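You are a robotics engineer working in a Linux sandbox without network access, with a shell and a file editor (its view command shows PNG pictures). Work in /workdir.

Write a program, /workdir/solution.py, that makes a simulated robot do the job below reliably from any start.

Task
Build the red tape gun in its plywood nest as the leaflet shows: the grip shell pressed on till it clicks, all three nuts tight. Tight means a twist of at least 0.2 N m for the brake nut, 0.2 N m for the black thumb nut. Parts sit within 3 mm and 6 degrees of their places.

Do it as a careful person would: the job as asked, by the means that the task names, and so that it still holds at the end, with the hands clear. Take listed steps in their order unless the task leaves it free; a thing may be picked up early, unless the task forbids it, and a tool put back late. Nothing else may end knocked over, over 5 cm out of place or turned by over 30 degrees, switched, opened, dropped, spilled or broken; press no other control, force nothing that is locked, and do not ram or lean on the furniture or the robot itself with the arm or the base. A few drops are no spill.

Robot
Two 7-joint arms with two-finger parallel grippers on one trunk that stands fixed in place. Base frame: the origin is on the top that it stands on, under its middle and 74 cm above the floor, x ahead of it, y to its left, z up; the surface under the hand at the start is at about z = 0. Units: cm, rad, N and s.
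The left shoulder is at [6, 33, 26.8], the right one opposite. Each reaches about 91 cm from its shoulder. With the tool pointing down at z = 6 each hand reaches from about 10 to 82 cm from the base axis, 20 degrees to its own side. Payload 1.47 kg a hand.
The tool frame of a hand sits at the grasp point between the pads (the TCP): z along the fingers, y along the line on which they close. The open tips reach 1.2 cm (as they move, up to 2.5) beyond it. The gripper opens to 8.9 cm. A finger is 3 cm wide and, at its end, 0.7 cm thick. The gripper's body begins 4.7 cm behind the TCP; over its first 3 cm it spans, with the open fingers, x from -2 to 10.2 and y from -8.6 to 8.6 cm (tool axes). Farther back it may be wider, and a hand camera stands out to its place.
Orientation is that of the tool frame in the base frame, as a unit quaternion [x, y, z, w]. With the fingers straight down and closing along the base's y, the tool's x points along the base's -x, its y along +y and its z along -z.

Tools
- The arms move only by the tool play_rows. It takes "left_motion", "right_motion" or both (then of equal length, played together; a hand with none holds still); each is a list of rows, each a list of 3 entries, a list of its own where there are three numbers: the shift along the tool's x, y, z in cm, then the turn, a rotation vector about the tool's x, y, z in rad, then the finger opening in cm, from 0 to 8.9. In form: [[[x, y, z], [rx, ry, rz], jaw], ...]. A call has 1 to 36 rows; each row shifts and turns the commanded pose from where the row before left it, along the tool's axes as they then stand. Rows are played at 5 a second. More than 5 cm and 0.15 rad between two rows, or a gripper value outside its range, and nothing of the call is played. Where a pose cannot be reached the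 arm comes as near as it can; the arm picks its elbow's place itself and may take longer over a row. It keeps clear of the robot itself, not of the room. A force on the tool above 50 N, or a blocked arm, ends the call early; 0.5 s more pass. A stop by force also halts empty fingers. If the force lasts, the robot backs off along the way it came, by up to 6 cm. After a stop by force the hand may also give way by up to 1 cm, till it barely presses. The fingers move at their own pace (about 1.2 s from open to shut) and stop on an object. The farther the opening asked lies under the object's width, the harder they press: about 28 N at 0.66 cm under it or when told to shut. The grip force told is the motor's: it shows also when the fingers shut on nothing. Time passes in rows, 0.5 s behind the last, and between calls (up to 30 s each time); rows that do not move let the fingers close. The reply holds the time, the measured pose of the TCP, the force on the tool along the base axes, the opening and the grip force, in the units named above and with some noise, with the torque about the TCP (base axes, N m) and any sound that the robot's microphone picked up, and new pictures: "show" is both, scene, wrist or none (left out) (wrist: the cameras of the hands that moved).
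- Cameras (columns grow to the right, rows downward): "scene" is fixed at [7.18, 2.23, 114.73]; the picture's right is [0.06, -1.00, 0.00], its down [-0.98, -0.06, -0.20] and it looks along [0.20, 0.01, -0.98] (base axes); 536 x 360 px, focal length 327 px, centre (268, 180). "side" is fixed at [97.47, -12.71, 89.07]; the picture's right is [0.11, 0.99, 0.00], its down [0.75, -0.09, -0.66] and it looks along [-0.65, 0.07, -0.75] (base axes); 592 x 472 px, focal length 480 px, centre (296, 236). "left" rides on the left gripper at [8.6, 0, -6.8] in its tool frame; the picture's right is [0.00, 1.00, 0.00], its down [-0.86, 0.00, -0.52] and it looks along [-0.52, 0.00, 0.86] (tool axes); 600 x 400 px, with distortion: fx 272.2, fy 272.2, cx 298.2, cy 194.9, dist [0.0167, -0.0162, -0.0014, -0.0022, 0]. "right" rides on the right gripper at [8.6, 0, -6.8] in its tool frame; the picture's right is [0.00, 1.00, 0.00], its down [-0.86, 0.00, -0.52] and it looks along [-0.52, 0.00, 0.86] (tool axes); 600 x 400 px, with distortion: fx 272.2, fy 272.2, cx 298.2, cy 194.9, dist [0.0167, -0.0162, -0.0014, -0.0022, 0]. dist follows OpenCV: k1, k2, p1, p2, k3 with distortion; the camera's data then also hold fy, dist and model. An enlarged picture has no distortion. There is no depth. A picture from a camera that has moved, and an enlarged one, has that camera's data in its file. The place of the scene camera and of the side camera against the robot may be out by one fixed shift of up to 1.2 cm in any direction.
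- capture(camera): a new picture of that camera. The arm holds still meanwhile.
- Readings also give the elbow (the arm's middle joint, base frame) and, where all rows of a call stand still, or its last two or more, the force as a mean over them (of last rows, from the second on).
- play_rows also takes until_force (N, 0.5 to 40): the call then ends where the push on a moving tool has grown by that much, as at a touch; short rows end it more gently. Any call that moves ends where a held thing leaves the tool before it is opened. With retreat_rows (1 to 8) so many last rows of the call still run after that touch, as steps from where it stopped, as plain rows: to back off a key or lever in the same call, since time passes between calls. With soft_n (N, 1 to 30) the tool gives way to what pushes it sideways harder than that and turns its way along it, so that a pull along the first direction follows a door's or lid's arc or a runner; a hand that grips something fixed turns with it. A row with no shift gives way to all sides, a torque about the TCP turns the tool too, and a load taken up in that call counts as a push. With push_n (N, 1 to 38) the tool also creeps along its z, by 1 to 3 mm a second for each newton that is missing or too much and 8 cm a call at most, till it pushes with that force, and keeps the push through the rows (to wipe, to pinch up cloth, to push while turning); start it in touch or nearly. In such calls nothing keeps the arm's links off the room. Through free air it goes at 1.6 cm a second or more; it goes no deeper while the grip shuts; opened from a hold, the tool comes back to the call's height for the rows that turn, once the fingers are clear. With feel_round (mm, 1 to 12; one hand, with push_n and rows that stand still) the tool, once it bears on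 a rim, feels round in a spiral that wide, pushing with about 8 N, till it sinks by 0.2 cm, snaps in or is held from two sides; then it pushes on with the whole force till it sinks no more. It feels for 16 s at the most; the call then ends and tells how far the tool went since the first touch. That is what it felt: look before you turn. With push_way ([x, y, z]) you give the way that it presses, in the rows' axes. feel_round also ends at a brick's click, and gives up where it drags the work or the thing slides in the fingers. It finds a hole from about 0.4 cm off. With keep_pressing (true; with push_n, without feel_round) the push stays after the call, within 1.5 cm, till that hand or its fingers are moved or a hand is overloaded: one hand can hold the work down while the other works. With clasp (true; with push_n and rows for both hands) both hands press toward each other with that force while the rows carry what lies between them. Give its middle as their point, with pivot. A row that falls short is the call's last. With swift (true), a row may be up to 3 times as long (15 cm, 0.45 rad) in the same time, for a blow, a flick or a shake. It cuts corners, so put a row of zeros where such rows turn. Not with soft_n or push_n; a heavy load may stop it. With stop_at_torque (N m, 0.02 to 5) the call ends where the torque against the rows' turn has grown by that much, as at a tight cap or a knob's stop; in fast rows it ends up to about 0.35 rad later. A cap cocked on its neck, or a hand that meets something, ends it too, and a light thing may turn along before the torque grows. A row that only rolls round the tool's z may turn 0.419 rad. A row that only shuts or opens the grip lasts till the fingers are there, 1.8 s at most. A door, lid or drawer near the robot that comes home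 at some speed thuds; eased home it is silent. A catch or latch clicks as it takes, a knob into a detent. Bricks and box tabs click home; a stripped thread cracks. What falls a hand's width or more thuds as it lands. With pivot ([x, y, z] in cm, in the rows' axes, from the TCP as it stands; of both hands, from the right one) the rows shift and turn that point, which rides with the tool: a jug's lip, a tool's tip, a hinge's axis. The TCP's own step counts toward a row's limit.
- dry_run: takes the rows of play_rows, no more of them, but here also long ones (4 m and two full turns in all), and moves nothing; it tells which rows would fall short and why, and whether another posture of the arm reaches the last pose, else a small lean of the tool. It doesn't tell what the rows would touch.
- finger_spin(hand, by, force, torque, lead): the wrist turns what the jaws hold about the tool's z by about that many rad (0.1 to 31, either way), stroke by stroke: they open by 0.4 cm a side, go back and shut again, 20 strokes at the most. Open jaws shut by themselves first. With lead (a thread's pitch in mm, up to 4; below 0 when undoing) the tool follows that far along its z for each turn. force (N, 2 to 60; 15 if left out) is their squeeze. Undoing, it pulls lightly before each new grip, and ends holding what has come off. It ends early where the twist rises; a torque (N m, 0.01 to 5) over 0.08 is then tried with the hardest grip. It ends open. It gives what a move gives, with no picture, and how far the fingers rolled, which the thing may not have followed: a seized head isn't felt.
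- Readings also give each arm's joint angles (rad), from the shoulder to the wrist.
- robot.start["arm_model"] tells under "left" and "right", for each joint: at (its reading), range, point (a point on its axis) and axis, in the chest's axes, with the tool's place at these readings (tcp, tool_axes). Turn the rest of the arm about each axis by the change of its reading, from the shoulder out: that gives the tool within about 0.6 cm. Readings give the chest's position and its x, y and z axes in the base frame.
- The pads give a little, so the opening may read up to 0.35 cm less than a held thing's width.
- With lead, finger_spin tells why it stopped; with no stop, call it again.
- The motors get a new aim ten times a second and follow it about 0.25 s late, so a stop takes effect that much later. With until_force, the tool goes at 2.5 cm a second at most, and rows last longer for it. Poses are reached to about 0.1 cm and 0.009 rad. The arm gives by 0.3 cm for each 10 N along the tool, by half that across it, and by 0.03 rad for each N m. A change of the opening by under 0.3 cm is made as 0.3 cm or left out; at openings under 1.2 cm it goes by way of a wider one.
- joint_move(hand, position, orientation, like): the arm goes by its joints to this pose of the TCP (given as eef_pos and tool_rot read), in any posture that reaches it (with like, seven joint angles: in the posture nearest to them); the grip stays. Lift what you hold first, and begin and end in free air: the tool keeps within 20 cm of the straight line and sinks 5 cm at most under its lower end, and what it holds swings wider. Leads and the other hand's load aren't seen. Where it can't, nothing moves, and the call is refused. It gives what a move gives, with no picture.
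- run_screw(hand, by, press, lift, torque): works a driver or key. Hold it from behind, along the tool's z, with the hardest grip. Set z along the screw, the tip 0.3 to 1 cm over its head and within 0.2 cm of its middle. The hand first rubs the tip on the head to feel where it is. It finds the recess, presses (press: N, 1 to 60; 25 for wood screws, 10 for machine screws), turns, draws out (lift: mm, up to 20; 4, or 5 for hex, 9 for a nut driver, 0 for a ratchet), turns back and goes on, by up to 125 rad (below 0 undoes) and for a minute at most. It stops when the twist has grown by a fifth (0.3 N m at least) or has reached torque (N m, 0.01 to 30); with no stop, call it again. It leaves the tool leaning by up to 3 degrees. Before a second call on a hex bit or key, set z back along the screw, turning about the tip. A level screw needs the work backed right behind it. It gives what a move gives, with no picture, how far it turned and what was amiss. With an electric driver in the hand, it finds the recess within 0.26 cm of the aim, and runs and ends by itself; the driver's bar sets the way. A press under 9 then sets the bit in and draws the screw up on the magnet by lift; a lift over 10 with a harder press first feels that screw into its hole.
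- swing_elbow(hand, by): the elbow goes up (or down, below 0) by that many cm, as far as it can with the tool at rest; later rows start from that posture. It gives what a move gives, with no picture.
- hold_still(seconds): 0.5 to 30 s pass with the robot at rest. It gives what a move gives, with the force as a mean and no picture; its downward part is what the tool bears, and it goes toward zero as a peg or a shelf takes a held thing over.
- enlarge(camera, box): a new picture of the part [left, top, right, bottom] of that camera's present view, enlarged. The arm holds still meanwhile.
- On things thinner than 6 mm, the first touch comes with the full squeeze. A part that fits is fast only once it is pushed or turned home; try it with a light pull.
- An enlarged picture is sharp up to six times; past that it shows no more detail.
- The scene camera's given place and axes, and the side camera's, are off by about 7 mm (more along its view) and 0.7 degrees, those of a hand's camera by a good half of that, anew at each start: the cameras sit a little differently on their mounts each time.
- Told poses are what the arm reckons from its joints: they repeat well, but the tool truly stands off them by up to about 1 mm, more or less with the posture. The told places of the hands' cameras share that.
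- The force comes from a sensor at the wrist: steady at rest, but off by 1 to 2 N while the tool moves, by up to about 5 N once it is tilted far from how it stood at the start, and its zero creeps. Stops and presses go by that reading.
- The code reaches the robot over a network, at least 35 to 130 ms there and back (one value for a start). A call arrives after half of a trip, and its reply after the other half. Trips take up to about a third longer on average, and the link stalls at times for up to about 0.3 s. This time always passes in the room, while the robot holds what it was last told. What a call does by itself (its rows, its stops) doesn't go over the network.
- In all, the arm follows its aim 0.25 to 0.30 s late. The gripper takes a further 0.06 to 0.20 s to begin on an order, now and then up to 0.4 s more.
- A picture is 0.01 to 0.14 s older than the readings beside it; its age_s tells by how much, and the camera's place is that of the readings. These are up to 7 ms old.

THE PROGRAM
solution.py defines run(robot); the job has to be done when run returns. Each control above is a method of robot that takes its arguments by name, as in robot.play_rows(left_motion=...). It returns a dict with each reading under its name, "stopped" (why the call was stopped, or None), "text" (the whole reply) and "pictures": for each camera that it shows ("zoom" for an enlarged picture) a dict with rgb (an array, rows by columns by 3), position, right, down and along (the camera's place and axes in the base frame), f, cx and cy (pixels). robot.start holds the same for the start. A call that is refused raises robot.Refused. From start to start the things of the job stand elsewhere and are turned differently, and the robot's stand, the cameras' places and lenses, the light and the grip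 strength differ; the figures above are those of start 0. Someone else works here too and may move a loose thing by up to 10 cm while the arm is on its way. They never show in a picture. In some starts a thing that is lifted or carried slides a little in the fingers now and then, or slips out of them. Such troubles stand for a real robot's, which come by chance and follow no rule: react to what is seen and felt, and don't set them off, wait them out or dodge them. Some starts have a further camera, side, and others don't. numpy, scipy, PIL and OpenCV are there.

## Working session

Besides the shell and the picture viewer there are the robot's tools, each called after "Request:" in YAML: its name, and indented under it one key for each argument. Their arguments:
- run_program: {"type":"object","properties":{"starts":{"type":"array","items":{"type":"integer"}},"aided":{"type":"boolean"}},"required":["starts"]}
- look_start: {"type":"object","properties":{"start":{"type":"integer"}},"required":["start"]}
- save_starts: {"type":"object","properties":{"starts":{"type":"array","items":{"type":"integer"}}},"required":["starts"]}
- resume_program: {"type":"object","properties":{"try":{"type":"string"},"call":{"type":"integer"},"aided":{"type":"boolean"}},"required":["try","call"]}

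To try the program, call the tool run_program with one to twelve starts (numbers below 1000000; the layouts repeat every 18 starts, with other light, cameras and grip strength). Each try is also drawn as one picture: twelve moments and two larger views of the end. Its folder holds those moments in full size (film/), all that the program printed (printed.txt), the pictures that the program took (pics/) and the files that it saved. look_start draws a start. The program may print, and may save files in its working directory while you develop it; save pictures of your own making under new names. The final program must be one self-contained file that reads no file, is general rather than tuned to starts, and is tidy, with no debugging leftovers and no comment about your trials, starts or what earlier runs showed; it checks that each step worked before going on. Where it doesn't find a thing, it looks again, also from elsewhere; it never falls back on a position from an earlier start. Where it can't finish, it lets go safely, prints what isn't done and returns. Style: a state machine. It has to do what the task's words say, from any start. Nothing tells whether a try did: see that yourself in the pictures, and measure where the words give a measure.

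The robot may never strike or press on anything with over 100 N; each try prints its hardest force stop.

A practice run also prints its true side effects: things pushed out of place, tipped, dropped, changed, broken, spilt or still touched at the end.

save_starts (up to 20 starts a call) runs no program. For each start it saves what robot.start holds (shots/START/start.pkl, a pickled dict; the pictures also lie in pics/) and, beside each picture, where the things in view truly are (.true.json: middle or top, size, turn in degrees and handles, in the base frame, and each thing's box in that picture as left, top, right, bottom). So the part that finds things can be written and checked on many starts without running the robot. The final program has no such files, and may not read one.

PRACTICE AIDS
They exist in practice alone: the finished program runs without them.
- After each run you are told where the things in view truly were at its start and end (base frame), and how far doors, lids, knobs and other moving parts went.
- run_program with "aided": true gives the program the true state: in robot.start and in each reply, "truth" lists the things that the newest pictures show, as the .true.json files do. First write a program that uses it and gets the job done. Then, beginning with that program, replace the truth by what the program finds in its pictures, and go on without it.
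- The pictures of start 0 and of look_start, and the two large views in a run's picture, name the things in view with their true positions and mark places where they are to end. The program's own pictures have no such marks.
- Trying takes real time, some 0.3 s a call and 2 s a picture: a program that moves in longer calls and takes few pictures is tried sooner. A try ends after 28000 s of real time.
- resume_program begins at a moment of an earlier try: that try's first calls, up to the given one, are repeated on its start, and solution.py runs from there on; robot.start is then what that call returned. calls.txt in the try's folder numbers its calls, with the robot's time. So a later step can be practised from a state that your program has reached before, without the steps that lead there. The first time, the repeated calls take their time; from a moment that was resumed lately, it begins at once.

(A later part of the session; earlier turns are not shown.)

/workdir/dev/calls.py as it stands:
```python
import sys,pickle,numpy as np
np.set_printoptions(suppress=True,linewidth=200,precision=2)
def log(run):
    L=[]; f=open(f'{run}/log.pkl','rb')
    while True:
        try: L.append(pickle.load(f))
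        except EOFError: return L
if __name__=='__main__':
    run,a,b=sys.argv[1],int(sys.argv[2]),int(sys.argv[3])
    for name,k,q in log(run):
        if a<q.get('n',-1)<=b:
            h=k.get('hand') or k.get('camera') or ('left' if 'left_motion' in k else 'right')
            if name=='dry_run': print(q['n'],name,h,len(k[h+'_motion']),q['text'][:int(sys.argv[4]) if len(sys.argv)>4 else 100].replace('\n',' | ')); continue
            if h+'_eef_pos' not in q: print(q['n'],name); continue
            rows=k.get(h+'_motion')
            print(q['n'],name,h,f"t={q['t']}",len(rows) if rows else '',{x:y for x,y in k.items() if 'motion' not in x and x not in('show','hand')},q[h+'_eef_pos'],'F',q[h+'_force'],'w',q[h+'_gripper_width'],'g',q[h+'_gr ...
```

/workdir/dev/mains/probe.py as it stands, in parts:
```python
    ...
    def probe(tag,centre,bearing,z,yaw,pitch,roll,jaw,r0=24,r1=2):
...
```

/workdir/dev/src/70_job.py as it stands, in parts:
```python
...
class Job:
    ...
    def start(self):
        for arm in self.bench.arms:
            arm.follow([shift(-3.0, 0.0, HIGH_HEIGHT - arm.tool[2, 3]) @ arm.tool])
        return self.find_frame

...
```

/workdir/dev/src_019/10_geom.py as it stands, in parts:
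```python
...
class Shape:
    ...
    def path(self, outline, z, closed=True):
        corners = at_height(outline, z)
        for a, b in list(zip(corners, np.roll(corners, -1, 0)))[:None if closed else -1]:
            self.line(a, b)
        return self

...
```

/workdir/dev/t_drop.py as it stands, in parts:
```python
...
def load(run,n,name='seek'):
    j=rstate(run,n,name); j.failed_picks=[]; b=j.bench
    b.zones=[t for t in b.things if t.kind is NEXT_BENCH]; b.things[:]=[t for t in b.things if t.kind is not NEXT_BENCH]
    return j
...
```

```bash
cd /workdir && head -30 all_truth.txt | cut -c1-260; cat dev/mains/probe.py; cat dev/logger.py; cat dev/kin_test.py | head -60
```

```text
== start 0 [37.61, 10.93, 30.31] [40.96, -21.55, 30.67] [0.0, 0.01, 26.8] ['scene', 'right', 'left', 'side']
   black thumb nut [15.7, -45.7, 0.8] [2.6, 2.6, 1.5] -65.0 0 {}
   black thumb nut [37.2, -55.4, 0.8] [2.6, 2.6, 1.5] -158.0 0 {}
   blue tape roll [25.2, -52.4, 2.4] [9.3, 9.3, 4.8] -86.0 0 {}
   brake nut [51.0, -50.6, 0.8] [2.6, 2.6, 1.5] -79.0 0 {}
   brake pad [27.5, 23.0, 2.0] [3.6, 3.6, 0.4] -90.0 0 {}
   brake spring [12.7, -10.4, 0.6] [1.4, 1.4, 1.2] 148.0 0 {}
   brass washer [27.5, 11.2, 2.0] [2.2, 2.2, 0.4] -90.0 0 {}
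   grip shell [27.6, -35.7, 0.9] [11.6, 3.4, 1.8] -155.0 0 {}
   peg board [35.8, 17.0, 1.2] [19.0, 23.5, 2.4] -90.0 0 {}
   rubber roller [47.8, -19.3, 2.5] [2.8, 2.8, 5.0] -171.0 0 {}
   side plate [42.0, -35.4, 1.4] [12.0, 7.2, 0.3] -105.0 0 {}
   spacer sleeve [22.2, -1.5, 2.6] [1.3, 1.3, 5.2] -153.0 0 {}
   spacer sleeve [39.5, 29.0, 2.6] [1.3, 1.3, 5.2] 145.0 0 {}
   tape guide [22.2, -7.6, 2.5] [3.6, 3.7, 5.0] 26.0 0 {}
   tape hub [18.5, -22.3, 2.0] [8.6, 8.6, 4.0] 118.0 0 {}
   tape wiper [63.6, 25.7, 2.5] [6.4, 2.8, 5.0] 176.0 0 {}
== start 1 [35.88, 15.71, 32.24] [43.49, -15.74, 26.26] [-0.0, 0.0, 26.81] ['scene', 'right', 'left', 'side']
   black thumb nut [21.9, -34.6, 0.8] [2.6, 2.6, 1.5] -35.0 0 {}
   black thumb nut [47.8, -21.5, 0.8] [2.6, 2.6, 1.5] -60.0 0 {}
   blue tape roll [11.6, -50.3, 2.4] [9.3, 9.3, 4.8] -98.0 0 {}
   brake nut [22.9, -26.6, 0.8] [2.6, 2.6, 1.5] -147.0 0 {}
   brake pad [16.6, 18.2, 2.0] [3.6, 3.6, 0.4] -91.0 0 {}
   brake spring [43.3, 1.4, 0.6] [1.4, 1.4, 1.2] -105.0 0 {}
   brass washer [16.4, 6.4, 2.0] [2.2, 2.2, 0.4] -91.0 0 {}
   grip shell [33.1, -58.0, 0.9] [11.6, 3.4, 1.8] -81.0 0 {}
   rubber roller [24.8, 2.8, 3.5] [2.8, 2.8, 5.0] -81.0 0 {}
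   side plate [44.2, -43.8, 1.4] [12.0, 7.2, 0.3] -96.0 0 {}
   spacer sleeve [39.9, 24.6, 2.6] [1.3, 1.3, 5.2] 43.0 0 {}
   spacer sleeve [41.9, 19.3, 2.6] [1.3, 1.3, 5.2] 94.0 0 {}
import re,pickle
def run(robot):
    bench=Bench(robot); L,R=bench.arms
    for a in bench.arms: a.follow([shift(-3.0,0.0,HIGH_HEIGHT-a.tool[2,3])@a.tool])
    bench.call_on(R)
    R.move(R.arc(pointing_down((25,5,20),0.0),20))
    out=[]
    def probe(tag,centre,bearing,z,yaw,pitch,roll,jaw,r0=24,r1=2):
        way=np.array([math.cos(bearing),math.sin(bearing),0]); side=np.cross(UP,way)
        def at(r,z): return shift(*(np.array([*centre,z])+r*way))@turn(*(pitch*side))@turn(*(roll*way))@pointing_down((0,0,0),bearing+yaw)
        R.jaw=jaw
        wp=R.arc(at(r0,z),20)+[at(r1,z)]
        try: rep=robot.dry_run(right_motion=R.rows(wp))
        except robot.Refused as e: print(tag,'refused',e); return
        t=rep['text']; m=re.search(r'\(row (\d+): (.*?); short by ([\d.]+) cm',t)
        res=(round(r1+float(m[3]),1) if int(m[1])==len(wp) else 'early',m[2]) if m else None
        print(tag,f'b={bearing:.2f} z={z} yaw={yaw:.2f} pitch={pitch} roll={roll} jaw={jaw}',res)
        out.append((tag,centre,bearing,z,yaw,pitch,roll,jaw,res))
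    F=(6.0,33.0); b=-1.1
    for jaw in (1.0,4.0,8.9):
        for yaw in (0,math.pi/2):
            for z in (3,8,14): probe('foot',F,b,z,yaw,0,0,jaw)
    for yaw in (0.4,0.8,1.2,2.0,2.4,math.pi,-0.8,-math.pi/2):
        probe('foot',F,b,3,yaw,0,0,4.0)
    for z in (2,4,5,6,7,9,10,11,12,16,20,25):
        probe('foot',F,b,z,0,0,0,4.0); probe('foot',F,b,z,0,0.6,0,4.0)
    for pitch in (0.2,0.4,0.6,0.8,1.0):
        for yaw in (0,0.2,0.4,0.8,math.pi/2,math.pi):
            probe('foot',F,b,3,yaw,pitch,0,4.0)
        probe('foot',F,b,3,0,pitch,0,1.0); probe('foot',F,b,3,0,pitch,0,8.9)
    for b in (-0.5,-0.8,-1.4,-1.7): probe('foot',F,b,3,0,0.6,0,4.0,r0=16)
    for b in (0.0,0.7):
        for yaw in (0,math.pi/2,math.pi):
            for pitch in (0,0.4,0.8):
                probe('pole',(0.0,0.0),b,3,yaw,pitch,0,4.0)
    for z in (6,10,15,20,30): probe('pole',(0.0,0.0),0.0,z,0,0,0,4.0); probe('pole',(0.0,0.0),0.0,z,0,0.6,0,4.0)
    pickle.dump(out,open('probe.pkl','wb'))

import pickle as _pk
class Logged:
    """dev only: records every call and reply"""
    def __init__(s,robot):
        s._r=robot; s.start=robot.start; s.Refused=robot.Refused; s._f=open('log.pkl','wb'); s._n=0; s.t=0
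        s._dump('start',{},robot.start)
    def _dump(s,name,k,r):
        q={a:b for a,b in r.items() if a!='pictures'}
        q['pictures']={c:{a:b for a,b in p.items() if a!='rgb'} for c,p in r.get('pictures',{}).items()}
        q['n']=s._n; s.t=r.get('t',s.t)
        _pk.dump((name,k,q),s._f); s._f.flush()
    def __getattr__(s,name):
        fn=getattr(s._r,name)
        def call(**k):
            try: r=fn(**k)
            except s.Refused as e:
                s._dump(name,k,{'refused':str(e)}); print('   refused',name,str(e)[:200]); raise
            s._n+=1; s._dump(name,k,r)
            for key in r:
                if 'sound' in key or 'heard' in key: print('   SOUND',key,r[key])
            return r
        return call
import numpy as np,pickle
from scipy.spatial.transform import Rotation as Ro
for s in (0,1,8,15):
  st=pickle.load(open(f'shots/{s}/start.pkl','rb'))
  for h in('left','right'):
    m=st['arm_model'][h]
    # zero pose
    P=np.array(m['point']);A=np.array(m['axis']);A/=np.linalg.norm(A,axis=1)[:,None];tcp=np.array(m['tcp']);T=np.array(m['tool_axes']).T
    for j in range(7):
        R=Ro.from_rotvec(-m['at'][j]*A[j]).as_matrix()
        P[j+1:]=(P[j+1:]-P[j])@R.T+P[j]; A[j+1:]=A[j+1:]@R.T; tcp=R@(tcp-P[j])+P[j]; T=R@T
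    print(s,h,P.round(2).tolist(),A.round(3).tolist(),tcp.round(2),T.round(3).tolist())
```

```bash
cd /workdir && python - <<'E'
import sys; sys.path.insert(0,'dev')
from calls import log
import pickle,numpy as np
st=pickle.load(open('shots/0/start.pkl','rb')); print(st['arm_model']['right']['range'],st['arm_model']['left']['range'])
for name,k,q in log('runs/023_start9'):
    if 800<q.get('n',0)<880 and name not in('dry_run','enlarge'): print(q['n'],name,q.get('right_joint angles'),q.get('right_elbow'),q.get('right_eef_pos'))
E
grep -n "swing_elbow" -h runs/023_start*/calls.txt | head -20
```

```text
[[-3.05433, 3.05433], [-2.02458, 2.05949], [-3.05433, 3.05433], [-0.05236, 3.15905], [-3.05433, 3.05433], [-1.65806, 3.10669], [-3.05433, 3.05433]] [[-3.05433, 3.05433], [-2.02458, 2.05949], [-3.05433, 3.05433], [-0.05236, 3.15905], [-3.05433, 3.05433], [-1.65806, 3.10669], [-3.05433, 3.05433]]
801 play_rows [1.511, -0.412, -0.202, 2.932, 0.298, 1.342, -2.789] [6.61, -40.12, 55.7] [0.57, -22.0, 9.93]
804 play_rows [0.77, 0.185, -0.785, 2.62, 2.339, 0.541, -2.608] [15.1, -29.41, 54.91] [48.82, -31.77, 4.49]
805 play_rows [0.756, 0.258, -0.771, 2.615, 2.372, 0.606, -2.616] [16.6, -27.97, 54.18] [48.86, -31.75, 2.98]
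806 play_rows [0.756, 0.258, -0.771, 2.615, 2.372, 0.606, -2.616] [16.6, -27.97, 54.18] [48.86, -31.75, 2.97]
807 play_rows [0.784, -0.065, -0.773, 2.618, 2.203, 0.3, -2.529] [9.9, -34.3, 56.3] [48.86, -31.74, 9.94]
809 play_rows [2.388, -0.991, -1.829, 1.784, 2.117, -1.239, -2.674] [27.9, -46.6, 41.71] [49.93, -31.17, 9.68]
811 play_rows [2.409, -1.054, -1.895, 1.824, 2.032, -1.168, -2.632] [28.91, -46.89, 39.8] [49.89, -31.22, 4.9]
813 play_rows [2.416, -1.061, -1.902, 1.826, 2.023, -1.161, -2.625] [29.0, -46.79, 39.6] [49.91, -31.12, 4.4]
814 play_rows [2.431, -1.07, -1.943, 1.829, 2.009, -1.124, -2.62] [29.4, -46.71, 39.21] [49.93, -31.2, 2.74]
815 play_rows [2.431, -1.07, -1.943, 1.829, 2.009, -1.126, -2.62] [29.4, -46.71, 39.21] [49.93, -31.21, 2.75]
816 play_rows [2.386, -0.993, -1.827, 1.785, 2.114, -1.241, -2.679] [27.89, -46.59, 41.71] [49.94, -31.12, 9.75]
818 play_rows [2.564, -0.625, -1.415, 2.358, 2.412, -1.035, -2.576] [22.61, -37.7, 51.0] [26.46, -12.64, 13.82]
821 play_rows [2.578, -0.616, -1.436, 2.374, 2.395, -1.009, -2.56] [22.6, -37.3, 51.11] [26.5, -12.69, 12.98]
822 play_rows [2.585, -0.616, -1.45, 2.382, 2.386, -0.995, -2.555] [22.7, -37.19, 51.09] [26.53, -12.74, 12.49]
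825 play_rows [2.581, -0.618, -1.452, 2.395, 2.379, -0.977, -2.55] [22.7, -37.3, 51.1] [26.48, -12.73, 12.11]
826 play_rows [2.608, -0.616, -1.487, 2.405, 2.36, -0.953, -2.536] [22.89, -36.9, 51.01] [26.51, -12.72, 11.16]
828 play_rows [2.62, -0.616, -1.504, 2.412, 2.349, -0.941, -2.527] [22.99, -36.7, 50.89] [26.47, -12.73, 10.66]
829 play_rows [2.62, -0.616, -1.504, 2.412, 2.349, -0.941, -2.525] [22.99, -36.7, 50.89] [26.47, -12.74, 10.66]
830 play_rows [2.485, -0.658, -1.281, 2.316, 2.442, -1.143, -2.585] [22.29, -39.2, 50.89] [26.46, -12.76, 17.65]
832 play_rows [2.747, -0.648, -1.497, 2.117, 2.433, -1.185, -2.609] [24.1, -34.8, 50.4] [28.88, -8.44, 18.29]
843 play_rows [2.937, -1.285, -1.173, 2.339, 2.047, -1.641, -3.058] [33.9, -33.79, 37.0] [23.81, -8.53, 18.39]
846 play_rows [2.623, -0.881, -1.358, 2.409, 2.203, -1.197, -2.344] [27.6, -39.41, 46.31] [26.46, -12.71, 13.38]
847 play_rows [2.655, -0.878, -1.433, 2.443, 2.149, -1.136, -2.314] [27.88, -38.69, 46.09] [26.48, -12.71, 10.79]
848 finger_spin [2.714, -0.382, -1.693, 2.353, 2.601, -0.834, 1.515] [18.7, -33.0, 53.69] [26.43, -12.64, 10.57]
849 play_rows [2.665, -0.377, -1.66, 2.365, 2.609, -0.813, 1.496] [18.41, -33.49, 53.91] [26.48, -12.68, 10.57]
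850 finger_spin [2.827, -0.241, -1.909, 2.332, 2.819, -0.764, 2.848] [15.79, -30.99, 54.8] [26.4, -12.68, 10.37]
851 play_rows [2.806, -0.223, -1.895, 2.34, 2.829, -0.749, 2.836] [15.31, -30.99, 55.01] [26.5, -12.67, 10.34]
852 finger_spin [2.662, -0.866, -1.443, 2.454, 2.14, -1.119, 0.569] [27.81, -38.5, 46.29] [26.36, -12.74, 10.36]
853 play_rows [2.587, -0.873, -1.253, 2.354, 2.276, -1.286, 0.49] [26.81, -40.01, 46.91] [26.32, -12.75, 17.36]
855 play_rows [2.384, -0.944, -1.089, 2.484, 2.307, -1.335, 0.473] [25.41, -44.92, 45.98] [25.17, -17.46, 18.32]
858 play_rows [2.56, -0.916, -1.318, 2.229, 2.238, -1.356, -1.257] [27.6, -41.1, 45.69] [31.25, -13.85, 18.3]
861 play_rows [2.56, -0.916, -1.318, 2.229, 2.238, -1.356, -1.257] [27.6, -41.1, 45.69] [31.24, -13.85, 18.29]
874 play_rows [2.037, -0.492, -1.025, 2.41, 2.651, -1.058, 0.003] [15.08, -41.2, 53.89] [25.14, -17.4, 18.36]
163:163 337.3 s swing_elbow
786:786 1681.0 s swing_elbow
5:5 9.6 s swing_elbow
29:29 55.7 s swing_elbow
67:67 130.0 s swing_elbow
139:139 275.4 s swing_elbow
162:162 329.9 s swing_elbow
339:339 607.2 s swing_elbow
428:428 753.5 s swing_elbow
460:460 800.9 s swing_elbow
140:140 314.6 s swing_elbow
153:153 352.2 s swing_elbow
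682:682 625.1 s swing_elbow
71:71 130.4 s swing_elbow
115:115 225.2 s swing_elbow
149:149 296.1 s swing_elbow
307:307 593.0 s swing_elbow
683:683 1413.3 s swing_elbow
```

```bash
cd /workdir && ls runs/021_start6; python - <<'E'
import pickle
for r in pickle.load(open('/workdir/runs/021_start6/probe.pkl','rb')):
    if r[0]=='foot': print(r[2:])
E
```

```text
calls.txt
film
film.png
pics
printed.txt
probe.pkl
solution.py
(-1.1, 3, 0, 0, 0, 1.0, (15.8, 'the arm would meet the other arm'))
(-1.1, 8, 0, 0, 0, 1.0, (15.8, 'the arm would meet the other arm'))
(-1.1, 14, 0, 0, 0, 1.0, (17.9, 'the arm would meet the other arm'))
(-1.1, 3, 1.5707963267948966, 0, 0, 1.0, (15.8, 'the arm would meet the other arm'))
(-1.1, 8, 1.5707963267948966, 0, 0, 1.0, (16.9, 'the arm would meet the other arm'))
(-1.1, 14, 1.5707963267948966, 0, 0, 1.0, (16.8, 'the arm would meet the other arm'))
(-1.1, 3, 0, 0, 0, 4.0, (15.8, 'the arm would meet the other arm'))
(-1.1, 8, 0, 0, 0, 4.0, (15.8, 'the arm would meet the other arm'))
(-1.1, 14, 0, 0, 0, 4.0, (17.9, 'the arm would meet the other arm'))
(-1.1, 3, 1.5707963267948966, 0, 0, 4.0, (15.8, 'the arm would meet the other arm'))
(-1.1, 8, 1.5707963267948966, 0, 0, 4.0, (16.9, 'the arm would meet the other arm'))
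(-1.1, 14, 1.5707963267948966, 0, 0, 4.0, (16.8, 'the arm would meet the other arm'))
(-1.1, 3, 0, 0, 0, 8.9, (15.8, 'the arm would meet the other arm'))
(-1.1, 8, 0, 0, 0, 8.9, (15.8, 'the arm would meet the other arm'))
(-1.1, 14, 0, 0, 0, 8.9, (17.9, 'the arm would meet the other arm'))
(-1.1, 3, 1.5707963267948966, 0, 0, 8.9, (15.8, 'the arm would meet the other arm'))
(-1.1, 8, 1.5707963267948966, 0, 0, 8.9, (16.9, 'the arm would meet the other arm'))
(-1.1, 14, 1.5707963267948966, 0, 0, 8.9, (16.8, 'the arm would meet the other arm'))
(-1.1, 3, 0.4, 0, 0, 4.0, (15.7, 'the arm would meet the other arm'))
(-1.1, 3, 0.8, 0, 0, 4.0, (15.8, 'the arm would meet the other arm'))
(-1.1, 3, 1.2, 0, 0, 4.0, (15.7, 'the arm would meet the other arm'))
(-1.1, 3, 2.0, 0, 0, 4.0, (15.7, 'the arm would meet the other arm'))
(-1.1, 3, 2.4, 0, 0, 4.0, (15.7, 'the arm would meet the other arm'))
(-1.1, 3, 3.141592653589793, 0, 0, 4.0, (17.3, "the arm would meet the robot's body"))
(-1.1, 3, -0.8, 0, 0, 4.0, (15.6, 'the arm would meet the other arm'))
(-1.1, 3, -1.5707963267948966, 0, 0, 4.0, (15.9, 'the arm would meet the other arm'))
(-1.1, 2, 0, 0, 0, 4.0, (15.6, 'the arm would meet the other arm'))
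(-1.1, 2, 0, 0.6, 0, 4.0, (8.3, "the arm would meet the robot's body"))
(-1.1, 4, 0, 0, 0, 4.0, (15.8, 'the arm would meet the other arm'))
(-1.1, 4, 0, 0.6, 0, 4.0, (9.6, "the arm would meet the robot's body"))
(-1.1, 5, 0, 0, 0, 4.0, (15.8, 'the arm would meet the other arm'))
(-1.1, 5, 0, 0.6, 0, 4.0, (8.9, "the arm would meet the robot's body"))
(-1.1, 6, 0, 0, 0, 4.0, (15.8, 'the arm would meet the other arm'))
(-1.1, 6, 0, 0.6, 0, 4.0, (8.9, "the arm would meet the robot's body"))
(-1.1, 7, 0, 0, 0, 4.0, (15.8, 'the arm would meet the other arm'))
(-1.1, 7, 0, 0.6, 0, 4.0, (8.9, "the arm would meet the robot's body"))
(-1.1, 9, 0, 0, 0, 4.0, (15.9, 'the arm would meet the other arm'))
(-1.1, 9, 0, 0.6, 0, 4.0, (8.9, "the arm would meet the robot's body"))
(-1.1, 10, 0, 0, 0, 4.0, (15.7, 'the arm would meet the other arm'))
(-1.1, 10, 0, 0.6, 0, 4.0, (8.7, 'the arm would meet the other arm'))
(-1.1, 11, 0, 0, 0, 4.0, (16.3, 'the arm would meet the other arm'))
(-1.1, 11, 0, 0.6, 0, 4.0, (9.6, 'the arm would meet the other arm'))
(-1.1, 12, 0, 0, 0, 4.0, (17.1, 'the arm would meet the other arm'))
(-1.1, 12, 0, 0.6, 0, 4.0, (10.3, 'the arm would meet the other arm'))
(-1.1, 16, 0, 0, 0, 4.0, (17.9, 'the arm would meet the other arm'))
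(-1.1, 16, 0, 0.6, 0, 4.0, (12.3, 'the arm would meet the other arm'))
(-1.1, 20, 0, 0, 0, 4.0, (17.7, 'the arm would meet the other arm'))
(-1.1, 20, 0, 0.6, 0, 4.0, (11.8, 'the arm would meet the other arm'))
(-1.1, 25, 0, 0, 0, 4.0, (16.6, 'the arm would meet the other arm'))
(-1.1, 25, 0, 0.6, 0, 4.0, (14.6, 'the arm would meet the other arm'))
(-1.1, 3, 0, 0.2, 0, 4.0, (11.5, 'the arm would meet the other arm'))
(-1.1, 3, 0.2, 0.2, 0, 4.0, (11.5, 'the arm would meet the other arm'))
(-1.1, 3, 0.4, 0.2, 0, 4.0, (11.5, 'the arm would meet the other arm'))
(-1.1, 3, 0.8, 0.2, 0, 4.0, (12.3, "the arm would meet the robot's body"))
(-1.1, 3, 1.5707963267948966, 0.2, 0, 4.0, (14.0, "the arm would meet the robot's body"))
(-1.1, 3, 3.141592653589793, 0.2, 0, 4.0, (15.3, "the arm would meet the robot's body"))
(-1.1, 3, 0, 0.2, 0, 1.0, (11.5, 'the arm would meet the other arm'))
(-1.1, 3, 0, 0.2, 0, 8.9, (11.5, 'the arm would meet the other arm'))
(-1.1, 3, 0, 0.4, 0, 4.0, (8.3, 'the arm would meet the other arm'))
(-1.1, 3, 0.2, 0.4, 0, 4.0, (9.4, "the arm would meet the robot's body"))
(-1.1, 3, 0.4, 0.4, 0, 4.0, (10.5, "the arm would meet the robot's body"))
(-1.1, 3, 0.8, 0.4, 0, 4.0, (12.3, "the arm would meet the robot's body"))
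(-1.1, 3, 1.5707963267948966, 0.4, 0, 4.0, (13.0, "the arm would meet the robot's body"))
(-1.1, 3, 3.141592653589793, 0.4, 0, 4.0, (13.1, "the arm would meet the robot's body"))
(-1.1, 3, 0, 0.4, 0, 1.0, (8.3, 'the arm would meet the other arm'))
(-1.1, 3, 0, 0.4, 0, 8.9, (8.3, 'the arm would meet the other arm'))
(-1.1, 3, 0, 0.6, 0, 4.0, (8.5, "the arm would meet the robot's body"))
(-1.1, 3, 0.2, 0.6, 0, 4.0, (9.7, "the arm would meet the robot's body"))
(-1.1, 3, 0.4, 0.6, 0, 4.0, (10.5, "the arm would meet the robot's body"))
(-1.1, 3, 0.8, 0.6, 0, 4.0, (12.0, "the arm would meet the robot's body"))
(-1.1, 3, 1.5707963267948966, 0.6, 0, 4.0, (12.6, "the arm would meet the robot's body"))
(-1.1, 3, 3.141592653589793, 0.6, 0, 4.0, (10.7, "the arm would meet the robot's body"))
(-1.1, 3, 0, 0.6, 0, 1.0, (8.5, "the arm would meet the robot's body"))
(-1.1, 3, 0, 0.6, 0, 8.9, (8.5, "the arm would meet the robot's body"))
(-1.1, 3, 0, 0.8, 0, 4.0, (8.7, "the arm would meet the robot's body"))
(-1.1, 3, 0.2, 0.8, 0, 4.0, (9.6, "the arm would meet the robot's body"))
(-1.1, 3, 0.4, 0.8, 0, 4.0, (10.4, "the arm would meet the robot's body"))
(-1.1, 3, 0.8, 0.8, 0, 4.0, (11.6, "the arm would meet the robot's body"))
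(-1.1, 3, 1.5707963267948966, 0.8, 0, 4.0, (12.0, "the arm would meet the robot's body"))
(-1.1, 3, 3.141592653589793, 0.8, 0, 4.0, (8.7, "the arm would meet the robot's body"))
(-1.1, 3, 0, 0.8, 0, 1.0, (8.7, "the arm would meet the robot's body"))
(-1.1, 3, 0, 0.8, 0, 8.9, (8.7, "the arm would meet the robot's body"))
(-1.1, 3, 0, 1.0, 0, 4.0, (8.7, "the arm would meet the robot's body"))
(-1.1, 3, 0.2, 1.0, 0, 4.0, (9.4, "the arm would meet the robot's body"))
(-1.1, 3, 0.4, 1.0, 0, 4.0, (10.0, "the arm would meet the robot's body"))
(-1.1, 3, 0.8, 1.0, 0, 4.0, (11.1, "the arm would meet the robot's body"))
(-1.1, 3, 1.5707963267948966, 1.0, 0, 4.0, (11.3, "the arm would meet the robot's body"))
(-1.1, 3, 3.141592653589793, 1.0, 0, 4.0, (8.7, "the arm would meet the robot's body"))
(-1.1, 3, 0, 1.0, 0, 1.0, (8.7, "the arm would meet the robot's body"))
(-1.1, 3, 0, 1.0, 0, 8.9, (8.7, "the arm would meet the robot's body"))
(-0.5, 3, 0, 0.6, 0, 4.0, (8.9, "the arm would meet the robot's body"))
(-0.8, 3, 0, 0.6, 0, 4.0, (8.7, "the arm would meet the robot's body"))
(-1.4, 3, 0, 0.6, 0, 4.0, ('early', 'the arm would meet the other arm'))
(-1.7, 3, 0, 0.6, 0, 4.0, ('early', 'the arm would meet the other arm'))
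```

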